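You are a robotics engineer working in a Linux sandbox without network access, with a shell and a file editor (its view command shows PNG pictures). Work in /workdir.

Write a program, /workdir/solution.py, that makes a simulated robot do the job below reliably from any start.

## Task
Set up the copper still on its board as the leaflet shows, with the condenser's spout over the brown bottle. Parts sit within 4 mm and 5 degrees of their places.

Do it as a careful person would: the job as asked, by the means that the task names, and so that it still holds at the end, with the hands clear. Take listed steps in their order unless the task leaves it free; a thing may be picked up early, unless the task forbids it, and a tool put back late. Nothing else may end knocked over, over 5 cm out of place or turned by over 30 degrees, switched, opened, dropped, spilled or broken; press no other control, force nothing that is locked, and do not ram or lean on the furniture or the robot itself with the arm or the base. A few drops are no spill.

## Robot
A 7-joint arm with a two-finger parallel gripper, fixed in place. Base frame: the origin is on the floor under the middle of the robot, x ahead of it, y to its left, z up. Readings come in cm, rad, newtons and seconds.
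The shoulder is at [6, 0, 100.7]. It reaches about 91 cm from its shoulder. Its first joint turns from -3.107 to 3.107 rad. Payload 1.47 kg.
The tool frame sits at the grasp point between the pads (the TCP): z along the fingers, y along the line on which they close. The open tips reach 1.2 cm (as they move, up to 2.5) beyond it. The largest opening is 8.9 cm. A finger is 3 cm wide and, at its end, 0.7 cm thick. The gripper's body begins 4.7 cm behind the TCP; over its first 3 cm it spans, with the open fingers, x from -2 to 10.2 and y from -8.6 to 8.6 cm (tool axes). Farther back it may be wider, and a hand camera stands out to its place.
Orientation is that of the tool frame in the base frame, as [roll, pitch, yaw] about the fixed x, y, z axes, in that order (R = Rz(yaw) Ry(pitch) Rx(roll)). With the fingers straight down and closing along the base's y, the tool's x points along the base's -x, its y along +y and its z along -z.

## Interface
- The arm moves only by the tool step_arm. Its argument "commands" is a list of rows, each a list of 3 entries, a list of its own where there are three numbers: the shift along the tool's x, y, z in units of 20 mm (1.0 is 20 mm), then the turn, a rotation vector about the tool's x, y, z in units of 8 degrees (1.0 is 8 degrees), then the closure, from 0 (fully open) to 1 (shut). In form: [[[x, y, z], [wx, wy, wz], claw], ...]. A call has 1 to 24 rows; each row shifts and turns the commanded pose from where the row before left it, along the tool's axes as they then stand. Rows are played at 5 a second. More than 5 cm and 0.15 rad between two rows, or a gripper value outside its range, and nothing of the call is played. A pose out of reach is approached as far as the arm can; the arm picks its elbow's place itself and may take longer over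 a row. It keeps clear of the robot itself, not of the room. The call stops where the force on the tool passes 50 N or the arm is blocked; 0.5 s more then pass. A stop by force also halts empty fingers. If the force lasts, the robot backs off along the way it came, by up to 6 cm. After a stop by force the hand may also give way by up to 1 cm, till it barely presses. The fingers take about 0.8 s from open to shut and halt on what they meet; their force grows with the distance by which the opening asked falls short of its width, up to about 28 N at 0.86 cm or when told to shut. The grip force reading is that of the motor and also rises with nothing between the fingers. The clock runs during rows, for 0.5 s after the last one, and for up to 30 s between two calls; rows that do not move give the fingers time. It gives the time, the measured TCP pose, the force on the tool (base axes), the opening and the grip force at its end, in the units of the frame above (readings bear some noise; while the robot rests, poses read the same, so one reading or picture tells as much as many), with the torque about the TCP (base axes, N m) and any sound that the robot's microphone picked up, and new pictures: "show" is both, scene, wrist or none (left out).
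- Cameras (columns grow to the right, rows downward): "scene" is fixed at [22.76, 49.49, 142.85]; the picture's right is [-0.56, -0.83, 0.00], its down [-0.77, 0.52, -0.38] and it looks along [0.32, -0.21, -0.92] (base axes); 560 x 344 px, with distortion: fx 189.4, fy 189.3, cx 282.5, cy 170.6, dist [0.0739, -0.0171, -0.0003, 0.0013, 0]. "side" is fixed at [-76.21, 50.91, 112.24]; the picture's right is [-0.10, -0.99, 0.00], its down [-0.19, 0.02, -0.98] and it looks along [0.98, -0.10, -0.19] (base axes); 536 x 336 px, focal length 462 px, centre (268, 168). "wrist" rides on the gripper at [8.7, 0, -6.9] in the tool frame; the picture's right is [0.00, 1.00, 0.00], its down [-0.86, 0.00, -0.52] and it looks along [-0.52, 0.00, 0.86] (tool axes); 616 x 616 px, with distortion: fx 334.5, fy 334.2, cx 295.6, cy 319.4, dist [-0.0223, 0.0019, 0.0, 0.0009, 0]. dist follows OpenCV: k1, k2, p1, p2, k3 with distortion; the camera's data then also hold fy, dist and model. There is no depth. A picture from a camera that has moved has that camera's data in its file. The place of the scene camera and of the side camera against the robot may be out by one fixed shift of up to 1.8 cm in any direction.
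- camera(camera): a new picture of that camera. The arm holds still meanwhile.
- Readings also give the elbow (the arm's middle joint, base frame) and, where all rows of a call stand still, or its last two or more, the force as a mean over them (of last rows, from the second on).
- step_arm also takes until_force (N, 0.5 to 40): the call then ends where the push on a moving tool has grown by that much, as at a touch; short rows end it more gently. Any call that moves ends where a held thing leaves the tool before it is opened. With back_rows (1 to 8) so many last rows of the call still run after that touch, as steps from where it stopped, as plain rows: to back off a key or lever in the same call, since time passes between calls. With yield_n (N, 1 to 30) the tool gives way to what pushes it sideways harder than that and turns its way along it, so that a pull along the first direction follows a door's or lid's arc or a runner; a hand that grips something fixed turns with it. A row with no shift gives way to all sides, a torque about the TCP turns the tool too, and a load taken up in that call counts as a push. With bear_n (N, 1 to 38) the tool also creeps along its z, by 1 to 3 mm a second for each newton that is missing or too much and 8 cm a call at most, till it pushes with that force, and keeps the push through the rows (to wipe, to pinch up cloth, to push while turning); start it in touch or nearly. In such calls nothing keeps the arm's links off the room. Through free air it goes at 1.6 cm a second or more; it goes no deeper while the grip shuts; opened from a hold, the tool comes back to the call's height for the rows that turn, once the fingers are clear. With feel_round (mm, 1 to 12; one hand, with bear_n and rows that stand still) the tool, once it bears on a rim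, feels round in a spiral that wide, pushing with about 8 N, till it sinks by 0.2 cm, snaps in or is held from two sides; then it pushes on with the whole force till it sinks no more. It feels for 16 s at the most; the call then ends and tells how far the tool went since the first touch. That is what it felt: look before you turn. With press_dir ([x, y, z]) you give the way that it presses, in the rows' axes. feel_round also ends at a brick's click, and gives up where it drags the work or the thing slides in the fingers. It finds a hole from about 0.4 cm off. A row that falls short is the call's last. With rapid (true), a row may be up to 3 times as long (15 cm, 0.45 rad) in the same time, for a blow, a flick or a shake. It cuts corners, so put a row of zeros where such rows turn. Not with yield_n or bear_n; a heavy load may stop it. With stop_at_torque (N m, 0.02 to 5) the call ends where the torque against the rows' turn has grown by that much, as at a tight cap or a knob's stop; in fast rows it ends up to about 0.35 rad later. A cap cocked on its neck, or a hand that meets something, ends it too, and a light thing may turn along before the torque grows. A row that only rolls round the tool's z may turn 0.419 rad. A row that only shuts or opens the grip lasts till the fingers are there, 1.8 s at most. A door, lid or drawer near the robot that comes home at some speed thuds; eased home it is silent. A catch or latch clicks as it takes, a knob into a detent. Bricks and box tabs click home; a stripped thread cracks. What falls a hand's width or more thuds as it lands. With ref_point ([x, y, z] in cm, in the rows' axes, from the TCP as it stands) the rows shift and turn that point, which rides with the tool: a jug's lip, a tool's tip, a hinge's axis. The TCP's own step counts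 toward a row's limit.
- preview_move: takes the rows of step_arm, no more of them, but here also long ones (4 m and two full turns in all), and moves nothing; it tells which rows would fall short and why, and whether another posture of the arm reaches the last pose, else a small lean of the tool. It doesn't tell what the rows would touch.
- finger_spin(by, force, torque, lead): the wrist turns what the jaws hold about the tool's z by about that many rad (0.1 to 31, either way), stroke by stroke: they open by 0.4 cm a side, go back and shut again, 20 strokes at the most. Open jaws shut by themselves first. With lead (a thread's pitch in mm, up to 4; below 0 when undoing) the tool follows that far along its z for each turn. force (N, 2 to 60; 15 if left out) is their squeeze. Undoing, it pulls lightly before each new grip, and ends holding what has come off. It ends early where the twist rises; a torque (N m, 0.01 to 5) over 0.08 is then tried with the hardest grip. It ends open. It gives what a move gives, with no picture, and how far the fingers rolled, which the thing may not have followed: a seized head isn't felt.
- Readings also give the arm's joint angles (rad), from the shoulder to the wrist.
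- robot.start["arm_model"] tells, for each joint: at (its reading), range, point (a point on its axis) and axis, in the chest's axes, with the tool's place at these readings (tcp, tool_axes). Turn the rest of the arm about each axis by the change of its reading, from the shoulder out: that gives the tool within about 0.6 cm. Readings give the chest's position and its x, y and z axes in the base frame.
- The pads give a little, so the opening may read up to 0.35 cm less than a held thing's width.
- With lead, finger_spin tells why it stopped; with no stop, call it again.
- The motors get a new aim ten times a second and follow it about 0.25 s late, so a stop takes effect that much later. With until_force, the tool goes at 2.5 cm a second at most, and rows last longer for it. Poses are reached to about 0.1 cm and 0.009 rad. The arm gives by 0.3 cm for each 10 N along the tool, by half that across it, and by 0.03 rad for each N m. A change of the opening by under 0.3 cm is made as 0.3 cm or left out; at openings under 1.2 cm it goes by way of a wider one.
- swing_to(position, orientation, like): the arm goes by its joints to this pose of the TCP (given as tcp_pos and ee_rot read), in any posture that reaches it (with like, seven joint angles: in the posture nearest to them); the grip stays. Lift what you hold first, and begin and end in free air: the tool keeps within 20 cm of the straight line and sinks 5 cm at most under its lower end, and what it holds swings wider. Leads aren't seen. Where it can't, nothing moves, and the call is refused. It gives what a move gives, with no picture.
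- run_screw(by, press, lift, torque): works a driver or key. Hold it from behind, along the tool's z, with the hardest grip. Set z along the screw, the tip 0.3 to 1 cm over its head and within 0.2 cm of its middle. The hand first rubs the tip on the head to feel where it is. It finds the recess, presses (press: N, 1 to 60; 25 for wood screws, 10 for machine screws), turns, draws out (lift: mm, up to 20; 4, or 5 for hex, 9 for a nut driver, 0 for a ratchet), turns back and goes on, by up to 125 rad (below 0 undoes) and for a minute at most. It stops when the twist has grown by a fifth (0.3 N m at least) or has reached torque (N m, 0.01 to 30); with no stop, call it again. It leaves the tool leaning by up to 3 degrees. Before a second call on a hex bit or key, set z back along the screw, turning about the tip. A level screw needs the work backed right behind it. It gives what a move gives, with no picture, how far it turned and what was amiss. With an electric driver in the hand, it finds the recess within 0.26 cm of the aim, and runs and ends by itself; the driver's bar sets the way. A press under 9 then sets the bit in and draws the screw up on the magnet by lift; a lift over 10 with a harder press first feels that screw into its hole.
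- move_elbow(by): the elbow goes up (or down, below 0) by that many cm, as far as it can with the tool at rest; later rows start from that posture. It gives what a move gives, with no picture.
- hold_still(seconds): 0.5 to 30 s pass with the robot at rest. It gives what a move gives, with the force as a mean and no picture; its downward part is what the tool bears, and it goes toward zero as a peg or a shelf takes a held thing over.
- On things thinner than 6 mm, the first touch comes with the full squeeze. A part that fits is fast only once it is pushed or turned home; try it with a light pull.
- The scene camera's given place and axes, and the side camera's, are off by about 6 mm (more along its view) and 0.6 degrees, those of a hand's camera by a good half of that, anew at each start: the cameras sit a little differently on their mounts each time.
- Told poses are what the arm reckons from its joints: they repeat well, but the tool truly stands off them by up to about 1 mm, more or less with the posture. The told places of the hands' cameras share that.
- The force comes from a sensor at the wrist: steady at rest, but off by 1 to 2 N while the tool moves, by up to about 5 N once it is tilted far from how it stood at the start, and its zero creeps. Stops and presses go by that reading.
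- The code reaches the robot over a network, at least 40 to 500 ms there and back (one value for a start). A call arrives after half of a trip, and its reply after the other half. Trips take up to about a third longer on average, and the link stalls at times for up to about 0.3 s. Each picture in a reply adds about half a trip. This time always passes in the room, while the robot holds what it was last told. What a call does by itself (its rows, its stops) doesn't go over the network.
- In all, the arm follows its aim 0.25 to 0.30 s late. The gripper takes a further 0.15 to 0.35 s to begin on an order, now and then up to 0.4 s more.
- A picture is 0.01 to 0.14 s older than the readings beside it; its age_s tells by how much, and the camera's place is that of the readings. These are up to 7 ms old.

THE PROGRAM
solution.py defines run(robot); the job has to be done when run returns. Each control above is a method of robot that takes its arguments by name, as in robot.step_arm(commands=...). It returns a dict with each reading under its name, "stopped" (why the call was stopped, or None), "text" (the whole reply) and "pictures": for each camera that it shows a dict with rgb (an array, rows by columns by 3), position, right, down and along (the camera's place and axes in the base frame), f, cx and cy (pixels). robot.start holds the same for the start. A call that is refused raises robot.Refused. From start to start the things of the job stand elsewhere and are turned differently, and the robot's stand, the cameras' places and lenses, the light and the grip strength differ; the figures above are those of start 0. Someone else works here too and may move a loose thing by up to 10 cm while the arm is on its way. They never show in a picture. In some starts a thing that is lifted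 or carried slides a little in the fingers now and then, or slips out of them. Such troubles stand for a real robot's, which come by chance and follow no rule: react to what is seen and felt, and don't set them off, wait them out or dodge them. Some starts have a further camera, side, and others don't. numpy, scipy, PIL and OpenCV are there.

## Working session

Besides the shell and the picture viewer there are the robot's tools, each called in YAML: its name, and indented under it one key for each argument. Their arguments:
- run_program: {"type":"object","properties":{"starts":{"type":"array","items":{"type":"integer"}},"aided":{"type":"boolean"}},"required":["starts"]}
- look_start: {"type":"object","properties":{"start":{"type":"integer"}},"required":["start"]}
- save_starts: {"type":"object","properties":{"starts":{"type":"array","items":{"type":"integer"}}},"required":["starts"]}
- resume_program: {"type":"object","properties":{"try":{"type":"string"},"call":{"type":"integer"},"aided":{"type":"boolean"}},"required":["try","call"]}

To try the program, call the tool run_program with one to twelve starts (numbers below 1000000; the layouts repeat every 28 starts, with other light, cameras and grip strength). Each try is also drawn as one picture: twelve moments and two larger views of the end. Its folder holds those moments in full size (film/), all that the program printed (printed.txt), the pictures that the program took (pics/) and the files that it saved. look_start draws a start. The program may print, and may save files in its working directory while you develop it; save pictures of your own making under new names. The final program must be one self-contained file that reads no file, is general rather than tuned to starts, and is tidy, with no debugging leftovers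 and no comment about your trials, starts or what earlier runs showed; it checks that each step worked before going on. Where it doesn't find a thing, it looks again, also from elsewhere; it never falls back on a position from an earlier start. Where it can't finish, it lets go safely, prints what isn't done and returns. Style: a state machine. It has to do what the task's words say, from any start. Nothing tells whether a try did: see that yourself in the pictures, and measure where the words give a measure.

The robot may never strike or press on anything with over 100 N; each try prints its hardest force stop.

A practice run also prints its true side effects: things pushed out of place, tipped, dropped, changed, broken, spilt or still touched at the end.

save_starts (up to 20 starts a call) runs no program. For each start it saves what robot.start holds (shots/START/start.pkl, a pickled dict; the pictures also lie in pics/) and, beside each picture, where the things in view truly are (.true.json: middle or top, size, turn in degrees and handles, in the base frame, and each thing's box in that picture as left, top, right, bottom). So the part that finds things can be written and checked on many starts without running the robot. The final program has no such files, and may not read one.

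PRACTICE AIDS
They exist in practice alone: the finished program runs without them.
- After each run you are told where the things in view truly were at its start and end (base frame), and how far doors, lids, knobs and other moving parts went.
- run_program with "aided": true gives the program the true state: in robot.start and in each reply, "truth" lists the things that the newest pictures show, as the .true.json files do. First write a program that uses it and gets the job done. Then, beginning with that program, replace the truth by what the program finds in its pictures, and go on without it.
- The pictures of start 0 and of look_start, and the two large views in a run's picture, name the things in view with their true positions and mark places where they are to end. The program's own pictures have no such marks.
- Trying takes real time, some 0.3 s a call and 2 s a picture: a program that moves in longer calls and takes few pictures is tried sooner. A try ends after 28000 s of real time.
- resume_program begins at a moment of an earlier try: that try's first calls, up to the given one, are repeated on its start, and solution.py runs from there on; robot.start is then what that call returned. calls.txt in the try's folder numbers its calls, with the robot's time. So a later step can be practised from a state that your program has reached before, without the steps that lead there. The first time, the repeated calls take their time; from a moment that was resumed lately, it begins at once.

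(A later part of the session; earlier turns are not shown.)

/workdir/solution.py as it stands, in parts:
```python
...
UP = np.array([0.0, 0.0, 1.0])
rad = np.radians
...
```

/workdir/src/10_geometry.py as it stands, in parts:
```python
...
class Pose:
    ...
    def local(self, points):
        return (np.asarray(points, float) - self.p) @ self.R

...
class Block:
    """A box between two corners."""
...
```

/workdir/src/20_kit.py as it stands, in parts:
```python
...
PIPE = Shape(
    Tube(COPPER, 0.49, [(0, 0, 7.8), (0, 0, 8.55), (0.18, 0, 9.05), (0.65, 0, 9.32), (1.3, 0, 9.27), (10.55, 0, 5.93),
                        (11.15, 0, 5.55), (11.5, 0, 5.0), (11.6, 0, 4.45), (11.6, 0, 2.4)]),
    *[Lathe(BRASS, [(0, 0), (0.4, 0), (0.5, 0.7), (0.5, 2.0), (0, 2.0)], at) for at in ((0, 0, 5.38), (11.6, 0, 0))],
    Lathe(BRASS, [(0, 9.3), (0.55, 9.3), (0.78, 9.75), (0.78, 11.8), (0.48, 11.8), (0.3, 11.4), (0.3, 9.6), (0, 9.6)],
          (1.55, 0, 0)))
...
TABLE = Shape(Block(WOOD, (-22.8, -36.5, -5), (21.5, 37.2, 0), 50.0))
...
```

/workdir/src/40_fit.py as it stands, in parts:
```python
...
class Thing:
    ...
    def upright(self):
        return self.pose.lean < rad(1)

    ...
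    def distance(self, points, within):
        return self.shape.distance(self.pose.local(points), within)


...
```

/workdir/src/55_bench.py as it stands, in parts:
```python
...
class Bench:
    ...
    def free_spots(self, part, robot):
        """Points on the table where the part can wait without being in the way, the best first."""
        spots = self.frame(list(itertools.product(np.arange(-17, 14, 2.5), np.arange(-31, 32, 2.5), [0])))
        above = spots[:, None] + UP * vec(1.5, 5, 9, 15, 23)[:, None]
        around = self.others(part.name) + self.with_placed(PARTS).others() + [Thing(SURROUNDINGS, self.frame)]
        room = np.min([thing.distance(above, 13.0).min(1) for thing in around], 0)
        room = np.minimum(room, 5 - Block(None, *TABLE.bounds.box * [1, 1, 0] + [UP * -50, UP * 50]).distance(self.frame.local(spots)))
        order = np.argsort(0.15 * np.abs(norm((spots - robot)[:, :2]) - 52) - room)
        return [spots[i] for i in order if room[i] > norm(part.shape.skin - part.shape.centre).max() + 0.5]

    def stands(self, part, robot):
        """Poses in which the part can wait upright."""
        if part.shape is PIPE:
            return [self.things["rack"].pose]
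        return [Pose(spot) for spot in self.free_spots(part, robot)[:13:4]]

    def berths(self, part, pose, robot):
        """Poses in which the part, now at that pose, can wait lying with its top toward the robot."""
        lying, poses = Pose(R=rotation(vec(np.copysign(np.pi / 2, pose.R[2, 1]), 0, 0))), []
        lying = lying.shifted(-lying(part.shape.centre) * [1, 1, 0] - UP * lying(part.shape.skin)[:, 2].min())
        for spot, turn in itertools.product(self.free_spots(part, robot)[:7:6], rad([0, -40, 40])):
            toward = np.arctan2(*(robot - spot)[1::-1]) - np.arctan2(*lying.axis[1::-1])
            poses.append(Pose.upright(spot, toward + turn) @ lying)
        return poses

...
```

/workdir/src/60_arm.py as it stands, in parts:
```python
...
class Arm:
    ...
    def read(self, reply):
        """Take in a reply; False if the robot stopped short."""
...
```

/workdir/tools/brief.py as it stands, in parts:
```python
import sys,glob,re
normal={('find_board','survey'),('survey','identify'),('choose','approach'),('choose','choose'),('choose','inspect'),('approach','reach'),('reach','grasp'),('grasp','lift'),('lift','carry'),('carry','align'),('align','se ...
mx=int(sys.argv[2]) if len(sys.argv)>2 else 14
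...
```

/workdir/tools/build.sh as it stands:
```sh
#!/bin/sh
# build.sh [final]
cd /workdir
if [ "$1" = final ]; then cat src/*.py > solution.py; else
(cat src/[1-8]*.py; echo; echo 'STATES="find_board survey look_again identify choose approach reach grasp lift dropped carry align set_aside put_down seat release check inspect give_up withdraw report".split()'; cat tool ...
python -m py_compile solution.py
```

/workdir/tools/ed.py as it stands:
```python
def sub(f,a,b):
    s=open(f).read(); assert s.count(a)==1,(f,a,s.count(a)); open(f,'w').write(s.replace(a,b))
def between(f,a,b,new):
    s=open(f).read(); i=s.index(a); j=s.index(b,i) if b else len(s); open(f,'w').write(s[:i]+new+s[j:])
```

```bash
cd /workdir; cat src/30_camera.py src/40_fit.py src/50_find.py; cat tools/dev.py; cat /tmp/c13.py /tmp/c14.py
```

```text
# ---------------------------------------------------------------------------
# Pictures
# ---------------------------------------------------------------------------

BINS = 12

# How each material looks, in logarithms of the colours. Brightness: mean, spread. Red over green: mean,
# change with brightness, spread. Green over blue: mean, change with brightness, with redness, spread.
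PALETTE = np.array([
    [-0.05, 0.27, 0.20, -0.20, 0.06, 0.47, -0.11, 1.2, 0.08],  # WOOD
    [-0.75, 0.32, 0.33, -0.18, 0.08, 0.49, 0.15, 1.3, 0.10],  # WALNUT
    [-0.57, 0.42, 0.73, -0.45, 0.14, 0.77, 0.34, 1.0, 0.17],  # COPPER
    [-0.43, 0.44, 0.33, -0.30, 0.09, 1.19, 0.46, 2.0, 0.27],  # BRASS
    [-1.75, 0.44, 0.14, -0.03, 0.08, 0.19, 0.05, 0.9, 0.08],  # IRON
    [-1.53, 0.46, 0.53, 0.05, 0.17, 0.43, 0.19, 0.5, 0.15],  # GLASS
    [-0.05, 0.40, 0.02, -0.03, 0.07, 0.09, 0.00, 1.2, 0.08],  # PALE
], np.float32)


def sample(image, uv):
    """Values of an image between its pixels; uv has rows and columns of (u, v)."""
    return cv2.remap(image, uv.astype(np.float32), None, cv2.INTER_LINEAR, borderMode=cv2.BORDER_REPLICATE)


def finger_reach(width):
    """How far the finger tips stand beyond the TCP: they swing on links as they shut."""
    return float(np.sqrt(5.5 ** 2 - (width / 2 - 0.89) ** 2) - 3.0)


class Mount:
    """How far the wrist camera truly sits from where it is said to be."""

    SPREAD = vec(0.006, 0.006, 0.006, 0.3, 0.3, 0.3)

    def __init__(self):
        self.error = np.zeros(6)

    def set(self, error, views):
        self.error = error.copy()
        for view in views:
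            view.update()

    def correct(self, told):
        return told @ Pose(self.error[3:], rotation(self.error[:3]))


class View:
    """One picture of the wrist camera."""

    def __init__(self, picture, tool, width, mount):
        self.rgb = np.ascontiguousarray(picture["rgb"])
        u, _, vt = np.linalg.svd(np.array([picture["right"], picture["down"], picture["along"]], float).T)
        self.told = Pose(picture["position"], u @ vt)
        self.K = np.array([[picture["f"], 0, picture["cx"]],
                           [0, picture.get("fy", picture["f"]), picture["cy"]], [0, 0, 1]], float)
        self.dist = np.array(picture.get("dist", np.zeros(5)), float)
        self.tool, self.width, self.mount = tool, width, mount
        self.maps = {}
        self.update()
        self.free = self.beside_hand()

    def update(self):
        self.pose = self.mount.correct(self.told)

    def imagined(self, tool):
        """What would be in sight with the hand at another pose."""
        view = copy.copy(self)
        view.pose, view.tool = tool @ self.tool.inverse() @ self.pose, tool
        return view

    def project(self, points):
        c = self.pose.local(points)
        depth = np.maximum(c[..., 2], 0.5)
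        x, y = np.clip(c[..., 0] / depth, -2, 2), np.clip(c[..., 1] / depth, -2, 2)
        k1, k2, p1, p2 = self.dist[:4]
        r2 = x * x + y * y
        gain = 1 + r2 * (k1 + k2 * r2)
        u = self.K[0, 0] * (x * gain + 2 * p1 * x * y + p2 * (r2 + 2 * x * x)) + self.K[0, 2]
        v = self.K[1, 1] * (y * gain + p1 * (r2 + 2 * y * y) + 2 * p2 * x * y) + self.K[1, 2]
        return np.stack([np.where(c[..., 2] > 0.5, u, -1e3), v], -1)

    def rays(self, uv):
        """Lines of sight through pixels, in the camera's axes."""
        flat = cv2.undistortPoints(np.asarray(uv, float).reshape(-1, 1, 2), self.K, self.dist).reshape(-1, 2)
        return np.c_[flat, np.ones(len(flat))]

    def beside_hand(self):
        """The pixels that the hand leaves free."""
        free = np.zeros(self.rgb.shape[:2], np.uint8)
        free[3:-3, 3:-3] = 1
        half, tip = self.width / 2, finger_reach(self.width)
        covers = [[(x, y, z) for x in (-2, 2.1) for y in (-5, 5) for z in (-6.5, -4.4)]]
        for side in (-1, 1):
            covers.append([(x, side * (half + y), tip - z) for x in (-1.55, 1.55)
                           for y, z in ((-0.05, -0.1), (0.75, -0.1), (1.15, 1.8), (1.15, 4), (-0.05, 4))])
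            covers.append([(x, side * (half + y), tip - z) for x in (-1.9, 1.9)
                           for y, z in ((0, 3.8), (1.4, 3.8), (4, 6.3), (-1.5, 7.3))])
        for cover in covers:
            cv2.fillConvexPoly(free, cv2.convexHull(self.project(self.tool(cover)).astype(np.int32)), 0)
        return cv2.erode(free, np.ones((5, 5), np.uint8)).astype(bool)

    def without(self, *things):
        """The view less the pixels that these things take up."""
        free = self.free.astype(np.uint8)
        for thing in things:
            for solid in thing.shape.solids:
                uv = self.project(thing.pose(solid.surface()[0])).astype(np.int32)
                uv = uv[uv[:, 0] > -1000]
                for patch in uv[:, None] if isinstance(solid, Tube) or not len(uv) else [uv]:
                    cv2.fillConvexPoly(free, cv2.convexHull(patch), 0)
                    cv2.polylines(free, [cv2.convexHull(patch)], True, 0, 16 if len(patch) == 1 else 9)
        view = copy.copy(self)
        view.free, view.maps = free.astype(bool), {"colours": self.colours()}
        return view

    def pixel(self, uv):
        """Flat index of the nearest pixel."""
        rows, columns = self.free.shape
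        return (np.clip(uv[..., 1] + 0.5, 0, rows - 1).astype(np.int32) * columns
                + np.clip(uv[..., 0] + 0.5, 0, columns - 1).astype(np.int32))

    def shows(self, uv):
        return self.free.ravel()[self.pixel(uv)]

    def colours(self):
        """For each pixel, how likely each material is."""
        if "colours" not in self.maps:
            r, g, b = np.log(cv2.GaussianBlur(self.rgb.astype(np.float32), (0, 0), 1.2) + 8).reshape(-1, 3).T
            likeness = []
            for light, light_spread, red, red_slope, red_spread, yellow, slope, red_share, spread in PALETTE:
                brighter, redder = (r + g) / 2 - 5 - light, r - g - red
                apart = ((brighter / light_spread) ** 2 + ((redder - red_slope * brighter) / red_spread) ** 2
                         + ((g - b - yellow - slope * brighter - red_share * redder) / spread) ** 2)
                likeness.append((1 + apart / 4) ** -3.5 / (light_spread * red_spread * spread))
            self.maps["colours"] = (np.stack(likeness, 1) / (sum(likeness)[:, None] + 0.3)).astype(np.float16)
        return self.maps["colours"]

    def gradients(self):
        """Colour gradients along u and v, as shares of the brightness nearby."""
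        if "gradients" not in self.maps:
            image = cv2.GaussianBlur(self.rgb.astype(np.float32), (0, 0), 0.8)
            light = cv2.GaussianBlur(image.mean(2), (0, 0), 5)[..., None] + 30
            self.maps["gradients"] = [cv2.Sobel(image, cv2.CV_32F, *order) / (8 * light)
                                      for order in ((1, 0), (0, 1))]
        return self.maps["gradients"]

    def edges(self):
        """For each of BINS directions, how much more of an edge each pixel is than its surroundings."""
        if "edges" not in self.maps:
            gu, gv = self.gradients()
            uu, vv, uv = (cv2.GaussianBlur((a * b).sum(2), (0, 0), 0.8) for a, b in ((gu, gu), (gv, gv), (gu, gv)))
            strength = np.hypot(uu - vv, 2 * uv)
            direction = np.arctan2(2 * uv, uu - vv)
            strength = strength / (strength + 0.04 ** 2) * self.free
            layers = []
            for k in range(BINS):
                layer = strength * np.maximum(np.cos(direction - np.float32(2 * np.pi * k / BINS)), 0) ** 3
                layer = (layer - cv2.blur(layer, (21, 21))) * self.free
                layers.append(np.clip(127 * layer, -127, 127).astype(np.int8).ravel())
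            self.maps["edges"] = np.array(layers)
        return self.maps["edges"]

    def nearest_edge(self, uv, normal, reach):
        """Offset along the normal to the likeliest edge within reach pixels, and how clear it is."""
        steps = np.arange(-reach - 1, reach + 1.01, 0.5)
        line = uv[:, None] + steps[:, None] * normal[:, None]
        gu, gv = (sample(g, line) for g in self.gradients())
        nu, nv = normal[:, :1, None], normal[:, 1:, None]
        across, along = np.sum((gu * nu + gv * nv) ** 2, 2), np.sum((gv * nu - gu * nv) ** 2, 2)
        profile = np.sqrt(across) * (across / (across + along + 1e-12)) ** 2
        left, centre, right = profile[:, :-2], profile[:, 1:-1], profile[:, 2:]
        clear = centre / (centre + 0.04) * ((centre >= left) & (centre > right))
        best = np.arange(len(uv)), np.argmax(clear * np.exp(-(steps[1:-1] / reach) ** 2), 1)
        bend = np.minimum(left[best] - 2 * centre[best] + right[best], -1e-9)
        return steps[1:-1][best[1]] + np.clip(0.25 * (left[best] - right[best]) / bend, -0.5, 0.5), clear[best]


# ---------------------------------------------------------------------------
# Fitting shapes to pictures
# ---------------------------------------------------------------------------

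@dataclass
class Thing:
    shape: Shape
    pose: Pose

    @property
    def centre(self):
        return self.pose(self.shape.centre)

    @property
    def upright(self):
        return self.pose.lean < rad(1)

    def hides(self, points, eye):
        return self.shape.hides(self.pose.local(points), self.pose.local(eye))

    def distance(self, points, within):
        return self.shape.distance(self.pose.local(points), within)


def in_sight(view, points, others):
    seen = view.shows(view.project(points))
    for other in others:
        if seen.any():
            seen[seen] = ~other.hides(points[seen], view.pose.p)
    return seen


def visible_contour(view, thing, others=()):
    """The contour points that the view should show, in the thing's frame, and their normals in the picture."""
    points, tangents = thing.shape.contour(thing.pose.local(view.pose.p))
    seen = in_sight(view, thing.pose(points), others)
    points, tangents = points[seen], tangents[seen]
    along = unit(view.project(thing.pose(points + 0.02 * tangents)) - view.project(thing.pose(points)))
    return points, along[:, ::-1] * [1, -1]


def moved(pose, change, pivot):
    """A pose shifted by change[:3] and turned about pivot by change[3:]."""
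    return pose.turned(rotation(change[3:]), pivot).shifted(change[:3])


def refine(thing, views, slack, others=(), axes=np.eye(3)):
    """Draw a thing's contour onto the edges nearby.

    slack tells how far it may shift along and turn about each of the axes."""
    spread = np.kron(np.eye(2), axes) * np.asarray(slack, float)
    contours = [(view, *visible_contour(view, thing, others)) for view in views]
    contours = [contour for contour in contours if len(contour[1]) >= 8]
    amount, pose = np.zeros(6), thing.pose
    for reach in (5, 3, 3, 2, 2) if contours else ():
        equations = []
        for view, points, normal in contours:
            placed = pose(points)
            uv = view.project(placed)
            push = np.stack([np.sum((view.project(placed + 0.01 * e) - uv) * normal, 1) for e in np.eye(3)], 1) / 0.01
            equations.append((np.c_[push, np.cross(placed - thing.centre, push)] @ spread,
                              *view.nearest_edge(uv, normal, reach)))
        rows, offsets, clear = (np.concatenate(column) for column in zip(*equations))
        step = np.zeros(6)
        for _ in range(4):
            trust = 0.3 * clear ** 2 / (1 + ((offsets - rows @ step) / (0.35 * reach)) ** 2)
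            step = np.linalg.solve(rows.T @ (rows * trust[:, None]) + np.eye(6), rows.T @ (trust * offsets) - amount)
        amount += step
        pose = moved(thing.pose, spread @ amount, thing.centre)
    return Thing(thing.shape, pose)


# ---------------------------------------------------------------------------
# Finding things
# ---------------------------------------------------------------------------

def edge_match(thing, views, others=(), shifts=np.zeros((1, 3))):
    """How well the thing's contour lies on edges, for each shift of the thing."""
    total, count = np.zeros(len(shifts)), 12
    for view in views:
        points, normal = visible_contour(view, thing, others)
        stride = 1 + len(points) * len(shifts) // 150000
        direction = np.round(np.arctan2(normal[::stride, 1], normal[::stride, 0]) * BINS / np.pi).astype(int) % BINS
        pixels = view.pixel(view.project(thing.pose(points[::stride]) + shifts[:, None]))
        total += stride * view.edges()[direction, pixels].sum(1) / 127
        count += len(points)
    return total / count


def colour_match(thing, views, others=()):
    """How much of the thing's visible face has its own colours."""
    total, count = 0.0, 4.0
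    for view in views:
        points, materials, area = thing.shape.face(thing.pose.local(view.pose.p))
        points = thing.pose(points)
        area = area * in_sight(view, points, others)
        total += area @ view.colours()[view.pixel(view.project(points)), materials]
        count += area.sum()
    return total / count


def match(thing, views, others=()):
    return float(np.sqrt(max(edge_match(thing, views, others)[0], 0) * colour_match(thing, views, others)))


def slide(things, views, others, span, axes=np.eye(3)):
    """Each thing shifted within span to where its contour matches best; the best match first."""
    pixel = min(norm(view.pose.p - things[0].centre) / view.K[0, 0] for view in views)
    step = max(2.2 * pixel, max(span) / (6 if min(span) else 20))
    shifts = np.array(list(itertools.product(*[step * np.arange(-int(half / step), int(half / step) + 1)
                                               for half in span]))) @ axes.T
    scores = np.array([edge_match(thing, views, others, shifts) for thing in things])
    return [Thing(things[i].shape, things[i].pose.shifted(shifts[scores[i].argmax()]))
            for i in np.argsort(-scores.max(1))]


def snap(thing, views, slack, others=(), span=(1.0, 1.0, 0), turns=(0,), axes=np.eye(3), about=UP):
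    """Shift a thing within span and turn it to where its contour matches best, then refine it."""
    turned = [Thing(thing.shape, thing.pose.turned(rotation(about * turn), thing.centre)) for turn in turns]
    return refine(slide(turned, views, others, span, axes)[0], views, slack, others, axes=axes)


def share_in_sight(thing, view, others):
    whole = len(thing.shape.contour(thing.pose.local(view.pose.p))[0])
    return len(visible_contour(view, thing, others)[0]) / max(whole, 1)


def best_views(thing, views, others, count):
    """The views that show most of the thing, and largest."""
    return sorted(views, key=lambda view: -share_in_sight(thing, view, others) / norm(view.pose.p - thing.centre))[:count]


def attitudes(shape):
    """Rotations that cover all the ways in which the shape can be turned."""
    step = rad(9 if shape is PIPE else 15)
    spins = np.arange(40) * step if shape is PIPE else [0]
    angles = [(spin, lean, yaw) for lean in np.arange(0, np.pi + 0.01, step) for spin in spins
              for yaw in np.linspace(0, 2 * np.pi, 1 + int(2 * np.pi * abs(np.sin(lean)) / step), endpoint=False)]
    return Rotation.from_euler("zyz", angles).as_matrix()


class Evidence:
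    """Cells in a box above the table, and how much each looks like each material from all sides."""

    def __init__(self, views, frame, size, cell):
        self.frame, self.cell = frame, cell  # the frame lies in a lower corner of the box
        cells = frame(np.stack(np.meshgrid(*[np.arange(0, side, cell) for side in size], indexing="ij"), -1))
        total, count = np.float32(0.5 * np.log(0.1)), 0.5
        for view in views:
            uv = view.project(cells)
            seen = view.shows(uv)[..., None]
            total = total + np.log(view.colours()[view.pixel(uv)].astype(np.float32) + 0.1) * seen
            count = count + seen
        likeness = (np.exp(total / count) - 0.1) * np.clip(count / 2 - 0.25, 0, 1) ** 2
        self.likeness = np.ascontiguousarray(likeness.transpose(3, 0, 1, 2), np.float32)

    @staticmethod
    def probes(shape, lowest):
        """Points that should have the shape's colours (weight above 0) and points round it that should not.

        lowest tells how far the surface at such a point may face down."""
        rows = []
        for material in np.unique(shape.materials):
            own = np.flatnonzero((shape.materials == material) & (shape.normals[:, 2] >= lowest))
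            chosen = np.random.default_rng(0).permutation(own)[:50]
            points, normals = shape.skin[chosen], shape.normals[chosen]
            halo = points + 1.4 * normals
            for group, weight in ((points - 0.2 * normals, 1.0), (halo[shape.distance(halo, 1.0) > 0.9], -0.5)):
                rows += [(*point, material, weight * np.sqrt(len(own)) / len(chosen)) for point in group]
        rows = np.array(rows, np.float32)
        return rows[:, :3], rows[:, 3].astype(int), rows[:, 4] / np.maximum(rows[:, 4], 0).sum()

    def padded(self, shape):
        """The likenesses with more cells all round, enough to hold the shape, and how many those are."""
        rim = int((norm(np.ptp(shape.bounds.box, axis=0)) + 2) / self.cell) + 1
        wider = np.pad(self.likeness, [(0, 0), (rim, rim), (rim, rim), (0, 0)], mode="edge")
        return np.pad(wider, [(0, 0)] * 3 + [(rim, rim)]), rim

    def standing(self, shape, height, spins, count):
        """The likeliest things of that shape that stand upright at that height."""
        (padded, rim), (rows, columns, _) = self.padded(shape), self.likeness.shape[1:]
        points, materials, weights = self.probes(shape, -0.5)
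        poses, scores = [Pose.upright(UP * height, 2 * np.pi * i / spins) for i in range(spins)], []
        for pose in poses:
            cells = np.round(pose(points) / self.cell).astype(int) + rim
            scores.append(sum(weight * padded[material, i:i + rows, j:j + columns, k]
                              for (i, j, k), material, weight in zip(cells.tolist(), materials, weights)))
        scores, found, reach = np.array(scores), [], int(np.ceil(1.6 / self.cell))
        least = max(0.3 * scores.max(), 0.02)
        while len(found) < count and scores.max() > least:
            r, i, j = np.unravel_index(scores.argmax(), scores.shape)
            found.append(Thing(shape, self.frame @ poses[r].shifted(self.cell * vec(i, j, 0))))
            alike = [shape is not BOARD or abs(wrap(pose.yaw - poses[r].yaw)) < rad(30) for pose in poses]
            scores[alike, max(i - reach, 0):i + reach + 1, max(j - reach, 0):j + reach + 1] = 0
        return found

    def tumbled(self, shape, count):
        """For each of the likeliest places, the likeliest things of that shape in any attitude."""
        (padded, rim), size = self.padded(shape), np.ptp(shape.bounds.box, axis=0) / self.cell
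        points, materials, weights = self.probes(shape, -1.0)
        anchor, turns = vec(6.05, 0, 7.55) if shape is PIPE else shape.centre, attitudes(shape)
        strides = np.array(padded.strides) // padded.itemsize
        steps = (np.round((points - anchor) @ turns.transpose(0, 2, 1) / self.cell).astype(int) + rim) @ strides[1:]
        steps += materials * strides[0]
        tint = np.tensordot(np.bincount(materials, np.maximum(weights, 0), len(PALETTE)), self.likeness, 1)
        inner, outer = (gaussian_filter(tint, share * size.min(), mode="nearest") for share in (0.25, 0.7))
        blobs = (inner - 1.4 * outer).ravel()
        cells, groups = np.indices(tint.shape).reshape(3, -1).T, []
        for _ in range(2 * count):
            near = np.flatnonzero(norm(cells - cells[blobs.argmax()]) < 0.5 * norm(size) + 1)
            spots = cells[near[np.argsort(-blobs[near])[:80 if shape is PIPE else 250]]]
            blobs[near] = -1
            scores = np.array([padded.take(steps + spot @ strides[1:]) @ weights for spot in spots])
            best = np.argsort(-scores.max(0))[:70]
            poses = [self.frame @ Pose(self.cell * spots[scores[:, i].argmax()], turns[i]) @ Pose(-anchor) for i in best]
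            groups.append((scores.max(), [Thing(shape, pose) for pose in poses]))
        groups.sort(key=lambda group: -group[0])
        return [things for score, things in groups[:count] if score > max(0.3 * groups[0][0], 0.02)]
import glob, pickle, sys, os, time, json
import numpy as np
np.set_printoptions(precision=2,suppress=True,linewidth=170)
for _f in sorted(glob.glob('/workdir/src/[0-8]*.py')): exec(compile(open(_f).read(),_f,'exec'))
def views1():
    m=Mount(); m.error=np.load('/workdir/tools/corr1.npy'); V=[]
    for f in sorted(glob.glob('/workdir/runs/006_start1/v_*.pkl'))+sorted(glob.glob('/workdir/runs/005_start1/v_*.pkl')):
        d=pickle.load(open(f,'rb')); w=[6.69,4.41,2.2,0][len(V)-24] if d['tag']=='claw' else 8.87
        v=View(d['pic'],Pose(d['pos'],Rotation.from_euler('xyz',d['rot']).as_matrix()),w,m); v.tag=d['tag']; V.append(v)
    return V
def overlay(v,things,size=300,centre=None,half=None,col=(0,255,0),gamma=0.8):
    P=[v.project(p(s.contour(p.local(v.pose.p))[0])) for s,p in things]; A=np.vstack(P) if P else np.zeros((1,2))
    c=(A.max(0)+A.min(0))/2 if centre is None else np.array(centre,float); h=max(np.ptp(A,axis=0).max()/2*1.15+4,12) if half is None else half
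    k=size/(2*h); M=np.array([[-k,0,size/2+k*c[0]],[0,-k,size/2+k*c[1]]])
    im=cv2.warpAffine(v.rgb[:,:,::-1].copy(),M,(size,size),flags=cv2.INTER_CUBIC); im=(255*(im/255.)**gamma).astype(np.uint8)
    for q in P:
        for u,ok in zip(q@M[:,:2].T+M[:,2],v.shows(q)):
            if abs(u).max()<5000: cv2.circle(im,tuple((u*16).round().astype(int).tolist()),14,col if ok else (0,0,255),-1,cv2.LINE_AA,4)
    return im
def sheet(ims,n,path='/workdir/view/a.jpg'):
    ims=list(ims)
    while len(ims)%n: ims.append(ims[0]*0)
    cv2.imwrite(path,np.vstack([np.hstack(ims[i:i+n]) for i in range(0,len(ims),n)]),[1,90])
def label(im,t):
    cv2.putText(im,str(t),(3,14),0,0.45,(0,0,0),3); cv2.putText(im,str(t),(3,14),0,0.45,(0,255,255),1); return im
def truth(s):
    out={}
    for f in glob.glob(f'/workdir/shots/{s}/pics/*.true.json'):
        j=json.load(open(f))
        for t in (j if isinstance(j,list) else j['things']): out[t['name']]=t
    return out
def table_frame(s):
    "pose of start-1-like table frame in the base frame of start s"
    t=truth(s)['swan neck pipe']
    yaw=rad(t['yaw']+90); c=np.array(t['centre'],float)
    R=rotation(UP*yaw)
    t1=truth(1)['swan neck pipe']
    return Pose(c-R@np.array(t1['centre']),R)
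def survey(s,cal=True,aim=False):
    f=sorted(glob.glob(f'/workdir/runs/00[89]_start{s}/data.pkl'))[-1]; d=pickle.load(open(f,'rb')); m=Mount(); V=[]
    c=f'/workdir/tools/mount{s}.npy'
    if cal and os.path.exists(c): m.error=np.load(c)
    for x in d['views']:
        v=View(x['pic'],Pose(*x['pose']),x['width'],m); v.tag=x['tag']
        if aim: v.told=Pose(*x['aim'])@Pose(*x['pose']).inverse()@v.told; v.update()
        V.append(v)
    return m,V
STARTS=[0,2,3,5,8,11,17,20,23,25,27]
NAMES={'spirit burner':BURNER,'receiver bottle':BOTTLE,'stove ring':STOVE,'copper pot':POT,'herb sieve':SIEVE,'herb column':COLUMN,'onion head':HEAD,'condenser cup':CUP,'cooling coil':COIL,'swan neck pipe':PIPE,'dial thermometer':DIAL}
def true_pose(t):
    n=t['name']; yaw=rad(t['yaw']); c=np.array(t['centre'],float); c[2]=t['foot_top_z'][0]
    if n=='condenser cup': c-=level(yaw,2.05)
    if n=='swan neck pipe': c-=level(yaw,5.8)
    return Pose.upright(c,yaw)
def true_things(s):
    T=truth(s); out={n:Thing(sh,true_pose(T[n])) for n,sh in NAMES.items()}
    out['board']=Thing(BOARD,table_frame(s)@Pose((48.3,-0.44,73))); out['rack']=Thing(RACK,out['swan neck pipe'].pose)
    return out
TRUE=dict(zip(PARTS,NAMES))
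ALL={**{n:p.shape for n,p in PARTS.items()},**{n:f[0] for n,f in FITTINGS.items()},'leaflet':LEAFLET,'foot':LEAFLET_FOOT,'rack':RACK}
def load(run,last_mount=True):
    d0=glob.glob(f'/workdir/runs/{run}')[0]; d=pickle.load(open(d0+'/data.pkl','rb')); m=Mount(); m.error=d['views'][-1]['mount'].copy(); V=[]
    F=sorted(glob.glob(d0+'/pics/*_wrist.png'),key=lambda f:int(f.split('/')[-1].split('_')[0]))[-len(d['views']):]
    for x,f in zip(d['views'],F):
        p=dict(x['pic']); p['rgb']=cv2.imread(f)[:,:,::-1]
        v=View(p,Pose(*x['pose']),x['width'],m); v.n,v.state,v.part=x['n'],x['state'],x['part']; v.truth={t['name']:t for t in x['truth'] or []}
        v.things={n:Thing(ALL[n],Pose(*q)) for n,q in x['things'].items() if n in ALL}; v.fixed=x.get("fixed"); v.held=x["held"] and Thing(PARTS[x['part']].shape,Pose(*x['held'])); V.append(v)
    return d,m,V
def bench_at(v):
    b=Bench(v.things['plank'].pose); b.things=dict(v.things); b.fixed=set(v.fixed or b.fixed); b.cluttered=False; return b
def whole(v,things=(),size=400,text=None):
    return label(overlay(v,[(t.shape,t.pose) for t in things],size,(308,308),308),text or '%d %s %s'%(v.n,v.state,v.part))
exec(open('/workdir/tools/dev.py').read())
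d,m,V=load('016_start1')
i=[i for i,v in enumerate(V) if v.state=='look_again' and v.part=='pipe'][0]
b=bench_at(V[i]); b.shaken.add('pipe'); W=V[i:i+3]; t=time.time(); print(b.search(W),time.time()-t)
job=Job.__new__(Job); job.kin=Kinematics(d['start']); job.bench=b
def show(h,pose):
    if not h: print(None); return
    p=h.grip.pinch; print('hold',h.part.holds.index(p.hold),'tilt %.0f depth %.2f contact %.2f cost %.1f'%(np.degrees(p.tilt),p.depth,p.contact,h.cost),np.degrees(hand_angles(pose@h.grip.hand)).round(),np.degrees(hand_angles(h.goal@h.grip.hand)).round(),'goal',b.frame.local(h.goal(h.part.shape.centre)),round(np.degrees(h.goal.lean)))
for k in range(3):
    t=time.time(); pose=b.things['pipe'].pose; h=job.way_to_park(b,'pipe') if pose.lean>.3 else job.way_to_place(b,'pipe'); show(h,pose); print(time.time()-t)
    b.things['pipe']=Thing(PIPE,h.goal)
exec(open('/workdir/tools/dev.py').read())
d,m,V=load('016_start1')
i=[i for i,v in enumerate(V) if v.state=='look_again' and v.part=='pipe'][0]
b=bench_at(V[i]); part=PARTS['pipe']
S=[]
for s in range(28):
    try: F=true_things(s)['board'].pose
    except Exception as e: continue
    S.append((s,*F.local(vec(6,0,100.7))[:2].round(0),round(np.degrees(F.yaw))))
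print([tuple(map(int,x)) for x in S])
P=[p for t in ALL_TILTS for p in Pinch.choices(part.holds[0],t,True) if p.depth<.7]
def lst(pose,t=''):
    G=grips(kin,part,pose,b.obstacles('pipe'),P)
    print(t,' '.join('%d/%d:%.1f'%(np.degrees(g.pinch.tilt),round(np.degrees(g.heading)),g.cost) for g in G if round(np.degrees(g.heading)) in (90,270)))
for sx,sy in ((-42,.5),(-49,6),(-54,-4)):
    kin=Kinematics(d['start']); dv=b.frame((sx,sy,0))-kin.shoulder; dv[2]=0; kin.points=kin.points+dv; kin.tool=kin.tool.shifted(dv); kin.shoulder=kin.points[1]
    print('==',sx,sy); lst(b.place(part),'place')
    for y in (0,-35,35,145,180,215): lst(b.things['rack'].pose@Pose.upright((0,0,0),rad(y)),'rack%d'%y)
    for p in b.berths(part,Pose(R=rotation(vec(-1.5,0,0))),kin.shoulder)[:3]: lst(p,b.frame.local(p(PIPE.centre)))
```

```bash
cd /workdir; cat > /tmp/e1.py <<'EOF'
exec(open('/workdir/tools/ed.py').read())
f='/workdir/src/55_bench.py'
sub(f,'''        room = np.minimum(room, 5 - Block(None, *TABLE.bounds.box * [1, 1, 0] + [UP * -50, UP * 50]).distance(self.frame.local(spots)))
''','''        to_edge = np.abs(self.frame.local(spots)[:, None, :2] - TABLE.bounds.box[:, :2]).min((1, 2))
        room = np.minimum(room, to_edge + 5)
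''')
sub(f,'''        """Poses in which the part can wait upright."""
        if part.shape is PIPE:
            return [self.things["rack"].pose]
''','''        """Poses in which the part can wait upright. The pipe can do so on the tall post of its rack."""
        if part.shape is PIPE:
            return [self.things["rack"].pose @ Pose.upright((0, 0, 0), yaw) for yaw in rad([0, 35, -35, 215, 145])]
''')
sub(f,'can wait lying with its top toward the robot."""','can wait lying crosswise to the robot."""')
sub(f,'rad([0, -40, 40])):\n            toward','rad([90, -90])):\n            toward')
EOF
python /tmp/e1.py; python /tmp/c13.py; python /tmp/c14.py
```

```text
[] 8.759893894195557
hold 2 tilt 80 depth 0.36 contact 2.03 cost 7.8 [-66.  -2.   6.] [ 21. -10.   0.] goal [-9.5  29.    0.78] 90
1.4673750400543213
hold 0 tilt -45 depth 0.64 contact 1.24 cost 8.3 [-49.  45.   0.] [ 35. -45.  -0.] goal [-18.82  10.93   6.7 ] 0
2.6755928993225098
hold 1 tilt 55 depth 1.90 contact 2.85 cost 2.2 [-55. -15.  -0.] [ 92. -15.  -0.] goal [ 0.13  1.61 23.4 ] 0
1.723731517791748
[(0, -64, 1, 45), (1, -42, 0, 0), (2, -54, -4, 45), (3, -47, -5, 0), (4, -49, -9, 45), (5, -59, 1, 45), (6, -64, -4, 45), (7, -54, 6, 45), (8, -49, 6, 45), (9, -49, -4, 45), (10, -49, -14, 45), (11, -54, -9, 45), (12, -49, 6, 45), (13, -42, 10, 0), (14, -54, -14, 45), (15, -42, 0, 0), (16, -59, 1, 45), (17, -59, -9, 45), (18, -57, -10, 0), (19, -59, 6, 45), (20, -49, -9, 45), (21, -59, -9, 45), (22, -52, 5, 0), (23, -54, -14, 45), (24, -49, -9, 45), (25, -64, 1, 45), (26, -54, -4, 45), (27, -47, -5, 0)]
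== -42 0.5
place -45/270:6.3 -29/90:1.6 -23/90:1.2 -14/90:1.0 0/90:0.8 10/90:0.8 20/90:0.8 29/90:0.8 40/90:1.1
rack0 0/90:1.5
rack-35 -29/90:3.7 -23/90:1.7 -14/90:1.1 0/90:1.6 0/270:3.2 10/270:3.2 20/270:3.9 29/270:4.9 40/270:5.8
rack35 -29/90:2.2 -23/90:1.5 -14/90:1.5 0/90:1.3 0/270:4.3 10/270:5.4
rack145 -23/270:2.4 -14/270:1.1 0/90:2.6 0/270:1.2 10/90:3.0 20/90:3.5 29/90:4.5 40/90:6.1
rack180 0/270:1.4
rack215 -59/270:3.3 -52/270:2.8 -45/270:2.0 -38/270:1.6 -29/270:1.3 -23/270:1.2 -14/270:1.0 0/90:5.5 0/270:1.5
[-9.5  29.    0.78] -90/270:2.9 -80/270:3.3 -59/270:4.7 -52/270:5.4 50/90:5.6 55/90:5.3 59/90:4.5 80/90:2.7 90/90:2.6
[-9.5  29.    0.78] -90/270:2.9 -80/270:3.5 -59/270:5.1 -52/270:5.6 -45/270:6.1 -38/270:6.7 -29/270:7.5 -23/270:8.1 -14/270:8.7 29/90:4.6 40/90:4.2 50/90:3.8 55/90:3.6 59/90:3.5 80/90:2.7 90/90:2.6
[-14.5   24.     0.78] -90/270:2.9 -80/270:3.5 90/90:2.7
== -49 6
place -23/90:1.7 -14/90:1.1 0/90:0.8 10/90:0.8 20/90:0.8 29/90:0.8 40/90:1.2
rack0 0/90:0.8 10/90:1.3
rack-35 -29/90:3.7 -23/90:1.6 -14/90:1.0 -14/270:3.4 0/90:0.8 0/270:3.3 10/90:1.3 10/270:4.1 20/270:5.0
rack35 -29/90:2.2 -23/90:1.5 -23/270:3.3 -14/90:1.5 -14/270:2.8 0/90:0.9 0/270:3.1 10/90:1.0 10/270:3.6 20/90:2.0 20/270:4.6 29/270:5.8
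rack145 -23/90:3.2 -23/270:2.4 -14/90:2.7 -14/270:1.0 0/90:3.1 0/270:0.9 10/90:3.5 10/270:1.0 20/90:4.4 20/270:1.9 29/90:5.3 40/90:6.6
rack180 0/270:0.8 10/270:1.3
rack215 -59/270:3.4 -52/270:2.9 -45/270:2.1 -38/270:1.6 -29/270:1.3 -23/270:1.2 -14/90:3.5 -14/270:1.0 0/90:3.4 0/270:0.8 10/90:4.3 10/270:1.3 20/90:5.2
[-9.5  29.    0.78] -90/270:2.9 -80/270:3.3 -59/270:4.6 55/90:5.2 59/90:3.6 80/90:2.7 90/90:2.7
[-9.5  29.    0.78] -90/270:2.9 -80/270:3.5 -59/270:5.0 -52/270:5.5 -45/270:6.0 -38/270:6.4 -29/270:7.1 -23/270:7.7 -14/270:8.3 20/90:5.2 29/90:4.7 40/90:4.2 50/90:3.8 55/90:3.6 59/90:3.4 80/90:2.7 90/90:2.6
[ -7.   -26.     0.78] 
== -54 -4
place -38/270:5.1 -29/270:6.3 0/90:0.8 10/90:0.8 20/90:0.8 29/90:0.9 40/90:1.4
rack0 -23/270:4.7 -14/270:5.1 0/90:0.8 10/90:0.8 20/90:1.3
rack-35 -45/270:4.2 -38/270:3.1 -29/90:3.7 -29/270:2.5 -23/90:1.7 -23/270:2.1 -14/90:1.1 -14/270:1.9 0/90:0.9 0/270:2.5 10/90:0.9 10/270:2.9 20/90:1.4 20/270:3.4 29/90:2.4 29/270:3.8 40/90:3.8 40/270:4.5
rack35 -29/90:2.1 -29/270:4.2 -23/90:1.5 -23/270:3.4 -14/90:1.5 -14/270:3.4 0/90:0.8 0/270:4.9 10/90:0.8 20/90:1.1 29/90:3.1
rack145 -45/90:4.0 -38/90:3.1 -29/90:2.4 -23/90:2.0 -23/270:2.4 -14/90:1.8 -14/270:1.1 0/90:2.3 0/270:0.9 10/90:2.8 10/270:1.0 20/90:3.2 20/270:1.4 29/90:3.8 29/270:2.4 40/90:4.9 40/270:3.7 50/270:5.7
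rack180 -23/90:4.0 -14/90:3.9 0/270:0.8 10/270:0.8 20/270:1.1
rack215 -59/270:3.5 -52/270:2.8 -45/270:2.0 -38/270:1.6 -29/270:1.3 -23/90:4.1 -23/270:1.2 -14/90:3.8 -14/270:1.0 0/270:0.8 10/270:0.8 20/270:1.3
[-12.    26.5    0.78] -90/270:2.8 -80/270:3.2 -59/270:5.5 59/90:5.3 80/90:2.9 90/90:2.7
[-12.    26.5    0.78] -90/270:2.9 -80/270:3.3 -59/270:4.7 -52/270:5.2 -45/270:5.6 -38/270:6.0 -29/270:6.4 -23/270:6.8 -14/270:7.3 20/90:5.3 29/90:4.8 40/90:4.3 50/90:3.8 55/90:3.6 59/90:3.4 80/90:2.7 90/90:2.6
[-9.5  26.5   0.78] -90/270:2.8 -80/270:3.2 -59/270:5.0 59/90:4.4 80/90:2.8 90/90:2.7
```

```bash
cd /workdir; sed -i "s/('lift','set_aside'),('set_aside','seat')}/('lift','put_down'),('put_down','release')}/" tools/brief.py; tools/build.sh; wc solution.py
```

```text
  2131  12781 107538 solution.py
```

run_program:
  starts: [0,1,2,3,9,20]
  aided: true

```text
start 0: the program ran to its end; ended at 589 s after 298 calls; force stops 0; side effects: none; picture: runs/017_start0/film.png
truly, at the start (base frame, cm): spirit burner middle [30.2, 41.1, 75.1], turned 39.0 degrees; stove ring middle [43.6, 64.9, 75.8], turned -58.0 degrees; copper pot middle [23.8, 55.0, 76.9], turned -131.0 degrees; herb sieve middle [38.9, 43.8, 74.8], turned -133.0 degrees; herb column middle [50.6, 71.7, 75.6], turned -47.0 degrees; onion head middle [31.7, 70.7, 76.6], turned 73.0 degrees; receiver bottle middle [46.7, 37.6, 76.6], turned 144.0 degrees; condenser cup middle [65.4, 27.2, 76.3], turned -158.0 degrees; cooling coil middle [61.9, 13.7, 77.5], turned 16.0 degrees; swan neck pipe middle [40.9, 33.8, 79.7], turned -45.0 degrees; dial thermometer middle [56.4, 31.5, 74.9], turned 130.0 degrees
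truly, at the end (base frame, cm): spirit burner middle [47.0, 49.7, 76.7], turned 30.0 degrees; stove ring middle [46.9, 49.8, 77.4], turned -108.0 degrees; copper pot middle [46.9, 49.8, 83.3], turned -131.0 degrees; herb sieve middle [46.9, 49.7, 86.8], turned -133.0 degrees; herb column middle [46.9, 49.7, 88.8], turned 43.0 degrees; onion head middle [47.0, 49.8, 94.0], turned 63.0 degrees; receiver bottle middle [59.7, 36.9, 78.2], turned -145.0 degrees; condenser cup middle [56.6, 40.2, 86.0], turned -45.0 degrees; cooling coil middle [55.1, 41.7, 87.6], turned 16.0 degrees; swan neck pipe middle [51.1, 45.8, 96.4], turned -45.0 degrees; dial thermometer middle [48.0, 48.8, 102.1], turned 119.0 degrees
truly, parts that move: kettle lid turns from 0 (shut) to 82 (open) degrees: -0 at the start, -0 to -0 on the way, -0 at the end; kettle switch turns from 0 (shut) to 14 (open) degrees: 0 at the start, 0 to 0 on the way, 0 at the end
The still is set up.

start 1: the program ran to its end; ended at 1105 s after 570 calls; force stops 0; side effects: none; picture: runs/017_start1/film.png
truly, at the start (base frame, cm): spirit burner middle [37.9, 18.3, 75.1], turned 3.0 degrees; stove ring middle [46.7, 28.8, 75.8], turned 91.0 degrees; copper pot middle [33.6, 29.1, 76.9], turned -97.0 degrees; herb sieve middle [39.3, -7.6, 74.8], turned 48.0 degrees; herb column middle [56.8, 16.3, 75.6], turned 151.0 degrees; onion head middle [58.8, 26.1, 76.6], turned -102.0 degrees; receiver bottle middle [47.5, -32.1, 76.6], turned 1.0 degrees; condenser cup middle [36.8, -24.4, 76.3], turned 0.0 degrees; cooling coil middle [48.4, -23.7, 77.5], turned 63.0 degrees; swan neck pipe middle [32.8, -0.1, 79.7], turned -90.0 degrees; dial thermometer middle [41.7, 6.1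, 74.8], turned 92.0 degrees; still leaflet middle [61.6, -11.0, 87.5], turned -90.0 degrees
truly, at the end (base frame, cm): spirit burner middle [48.2, 7.0, 76.7], turned 4.0 degrees; stove ring middle [48.3, 7.0, 77.4], turned 91.0 degrees; copper pot middle [48.3, 6.9, 83.3], turned -105.0 degrees; herb sieve middle [48.3, 6.9, 86.8], turned 29.0 degrees; herb column middle [48.3, 7.0, 88.8], turned 111.0 degrees; onion head middle [48.3, 7.0, 94.0], turned -147.0 degrees; receiver bottle middle [48.2, -11.2, 78.2], turned -127.0 degrees; condenser cup middle [48.5, -6.6, 86.0], turned -88.0 degrees; cooling coil middle [48.5, -4.6, 87.6], turned 63.0 degrees; swan neck pipe middle [48.3, 1.2, 96.4], turned -89.0 degrees; dial thermometer middle [48.6, 28.6, 74.5], turned 29.0 degrees; still leaflet middle [61.6, -11.0, 87.5], turned -90.0 degrees
truly, parts that move: kettle lid turns from 0 (shut) to 82 (open) degrees: -0 at the start, -0 to -0 on the way, -0 at the end; kettle switch turns from 0 (shut) to 14 (open) degrees: 0 at the start, 0 to 0 on the way, 0 at the end
Not in place: thermometer. Reason: the thermometer doesn't get to its place.

start 2: the program ran to its end; ended at 528 s after 292 calls; force stops 0; side effects: none; picture: runs/017_start2/film.png
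truly, at the start (base frame, cm): spirit burner middle [20.3, 43.7, 75.1], turned -63.0 degrees; stove ring middle [22.7, 57.1, 75.8], turned -32.0 degrees; copper pot middle [10.3, 51.4, 76.9], turned -46.0 degrees; herb sieve middle [33.2, 36.4, 74.8], turned 57.0 degrees; herb column middle [37.4, 63.2, 75.6], turned 118.0 degrees; onion head middle [28.3, 71.9, 76.6], turned 166.0 degrees; receiver bottle middle [43.2, 15.2, 76.6], turned -107.0 degrees; condenser cup middle [47.8, 25.3, 76.3], turned 57.0 degrees; cooling coil middle [61.2, 24.1, 77.5], turned -51.0 degrees; swan neck pipe middle [30.3, 30.2, 79.7], turned -45.0 degrees; dial thermometer middle [32.1, 21.7, 74.8], turned 13.0 degrees; still leaflet middle [57.1, 44.0, 87.5], turned -45.0 degrees
truly, at the end (base frame, cm): spirit burner middle [36.3, 46.1, 76.7], turned -63.0 degrees; stove ring middle [36.3, 46.3, 77.4], turned -32.0 degrees; copper pot middle [36.3, 46.1, 83.3], turned -46.0 degrees; herb sieve middle [36.2, 46.2, 86.8], turned 57.0 degrees; herb column middle [36.3, 46.3, 88.8], turned 167.0 degrees; onion head middle [36.3, 46.3, 94.0], turned 86.0 degrees; receiver bottle middle [49.1, 33.3, 78.2], turned -158.0 degrees; condenser cup middle [45.9, 36.7, 86.0], turned -44.0 degrees; cooling coil middle [44.5, 38.2, 87.6], turned -41.0 degrees; swan neck pipe middle [40.4, 42.3, 96.4], turned -45.0 degrees; dial thermometer middle [37.4, 45.3, 102.1], turned 9.0 degrees
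truly, parts that move: kettle lid turns from 0 (shut) to 82 (open) degrees: -0 at the start, -0 to -0 on the way, -0 at the end; kettle switch turns from 0 (shut) to 14 (open) degrees: 0 at the start, 0 to 0 on the way, 0 at the end
The still is set up.

start 3: the program ran to its end; ended at 572 s after 269 calls; force stops 0; side effects: none; picture: runs/017_start3/film.png
truly, at the start (base frame, cm): spirit burner middle [37.5, 16.6, 75.1], turned 176.0 degrees; stove ring middle [49.6, 33.7, 75.8], turned -84.0 degrees; copper pot middle [36.3, 34.8, 76.9], turned 16.0 degrees; herb sieve middle [45.4, 23.4, 74.8], turned -48.0 degrees; herb column middle [65.1, 19.0, 75.6], turned -160.0 degrees; onion head middle [61.5, 31.8, 76.6], turned -124.0 degrees; receiver bottle middle [37.9, -28.3, 76.6], turned 149.0 degrees; condenser cup middle [41.3, -8.7, 76.3], turned 70.0 degrees; cooling coil middle [53.2, -18.4, 77.5], turned 41.0 degrees; swan neck pipe middle [37.8, 4.9, 79.7], turned -90.0 degrees; dial thermometer middle [56.8, -10.0, 74.5], turned -118.0 degrees; still leaflet middle [67.7, -8.0, 87.5], turned -90.0 degrees
truly, at the end (base frame, cm): spirit burner middle [53.2, 12.0, 76.7], turned 165.0 degrees; stove ring middle [53.4, 12.1, 77.4], turned -84.0 degrees; copper pot middle [53.3, 12.1, 83.3], turned 7.0 degrees; herb sieve middle [53.4, 12.0, 86.8], turned -58.0 degrees; herb column middle [53.2, 12.0, 88.8], turned -130.0 degrees; onion head middle [53.3, 12.0, 94.0], turned -144.0 degrees; receiver bottle middle [53.4, -6.2, 78.2], turned 9.0 degrees; condenser cup middle [53.4, -1.6, 86.0], turned -90.0 degrees; cooling coil middle [53.4, 0.4, 87.6], turned 41.0 degrees; swan neck pipe middle [53.4, 6.2, 96.4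], turned -90.0 degrees; dial thermometer middle [56.8, -10.0, 74.5], turned -118.0 degrees; still leaflet middle [67.7, -8.0, 87.5], turned -90.0 degrees
truly, parts that move: kettle lid turns from 0 (shut) to 82 (open) degrees: -0 at the start, -0 to -0 on the way, -0 at the end; kettle switch turns from 0 (shut) to 14 (open) degrees: 0 at the start, 0 to 0 on the way, 0 at the end
Not in place: thermometer. Reason: the hand has no room to take the thermometer.

start 9: the program ran to its end; ended at 527 s after 300 calls; force stops 0; side effects: none; picture: runs/017_start9/film.png
truly, at the start (base frame, cm): spirit burner middle [17.6, 40.6, 75.1], turned -111.0 degrees; stove ring middle [15.1, 58.5, 75.8], turned -156.0 degrees; copper pot middle [9.1, 47.2, 76.9], turned -45.0 degrees; herb sieve middle [24.7, 52.7, 74.8], turned -78.0 degrees; herb column middle [34.4, 58.5, 75.6], turned -75.0 degrees; onion head middle [25.2, 65.6, 76.6], turned -40.0 degrees; receiver bottle middle [39.9, 21.4, 76.6], turned 80.0 degrees; condenser cup middle [49.6, 11.1, 76.3], turned 127.0 degrees; cooling coil middle [54.0, 23.2, 77.5], turned -91.0 degrees; swan neck pipe middle [26.8, 26.7, 79.7], turned -45.0 degrees; dial thermometer middle [31.8, 31.7, 74.8], turned 144.0 degrees; still leaflet middle [57.2, 38.2, 87.5], turned -44.0 degrees
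truly, at the end (base frame, cm): spirit burner middle [32.7, 42.7, 76.7], turned -111.0 degrees; stove ring middle [32.7, 42.7, 77.4], turned -156.0 degrees; copper pot middle [32.8, 42.6, 83.3], turned -45.0 degrees; herb sieve middle [32.9, 42.7, 86.8], turned -88.0 degrees; herb column middle [32.7, 42.6, 88.8], turned -65.0 degrees; onion head middle [32.6, 42.6, 94.0], turned -90.0 degrees; receiver bottle middle [45.5, 29.8, 78.2], turned 20.0 degrees; condenser cup middle [42.2, 33.2, 86.0], turned -45.0 degrees; cooling coil middle [40.9, 34.6, 87.6], turned -91.0 degrees; swan neck pipe middle [36.7, 38.6, 96.4], turned -44.0 degrees; dial thermometer middle [33.7, 41.6, 102.1], turned 148.0 degrees; still leaflet middle [57.2, 38.2, 87.5], turned -44.0 degrees
truly, parts that move: kettle lid turns from 0 (shut) to 82 (open) degrees: -0 at the start, -0 to -0 on the way, -0 at the end; kettle switch turns from 0 (shut) to 14 (open) degrees: 0 at the start, 0 to 0 on the way, 0 at the end
The still is set up.

start 20: the program ran to its end; ended at 672 s after 353 calls; force stops 0; side effects: none; picture: runs/017_start20/film.png
truly, at the start (base frame, cm): spirit burner middle [10.8, 40.1, 75.1], turned -41.0 degrees; stove ring middle [10.8, 61.6, 75.8], turned 33.0 degrees; copper pot middle [5.7, 49.7, 76.9], turned -39.0 degrees; herb sieve middle [16.7, 44.7, 74.8], turned -134.0 degrees; herb column middle [29.3, 60.6, 75.6], turned 163.0 degrees; onion head middle [20.1, 73.1, 76.6], turned 14.0 degrees; receiver bottle middle [36.2, 26.7, 76.6], turned 69.0 degrees; condenser cup middle [45.8, 13.1, 76.3], turned 96.0 degrees; cooling coil middle [50.1, 28.4, 77.5], turned -30.0 degrees; swan neck pipe middle [23.2, 30.2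, 79.7], turned -45.0 degrees; dial thermometer middle [30.2, 36.3, 74.9], turned -86.0 degrees; still leaflet middle [53.4, 42.2, 87.5], turned -47.0 degrees
truly, at the end (base frame, cm): spirit burner middle [29.2, 46.3, 76.7], turned -41.0 degrees; stove ring middle [29.2, 46.2, 77.4], turned 38.0 degrees; copper pot middle [29.2, 46.2, 83.3], turned -39.0 degrees; herb sieve middle [29.2, 46.1, 86.8], turned -104.0 degrees; herb column middle [29.2, 46.2, 88.8], turned 173.0 degrees; onion head middle [29.1, 46.2, 94.0], turned -87.0 degrees; receiver bottle middle [42.0, 33.4, 78.2], turned -11.0 degrees; condenser cup middle [38.8, 36.6, 86.0], turned -46.0 degrees; cooling coil middle [37.5, 38.2, 87.6], turned -30.0 degrees; swan neck pipe middle [33.3, 42.2, 96.4], turned -44.0 degrees; dial thermometer middle [30.2, 45.1, 102.1], turned 170.0 degrees; still leaflet middle [53.4, 42.2, 87.5], turned -47.0 degrees
truly, parts that move: kettle lid turns from 0 (shut) to 82 (open) degrees: -0 at the start, -0 to -0 on the way, -0 at the end; kettle switch turns from 0 (shut) to 14 (open) degrees: 0 at the start, 0 to 0 on the way, 0 at the end
The still is set up.
```

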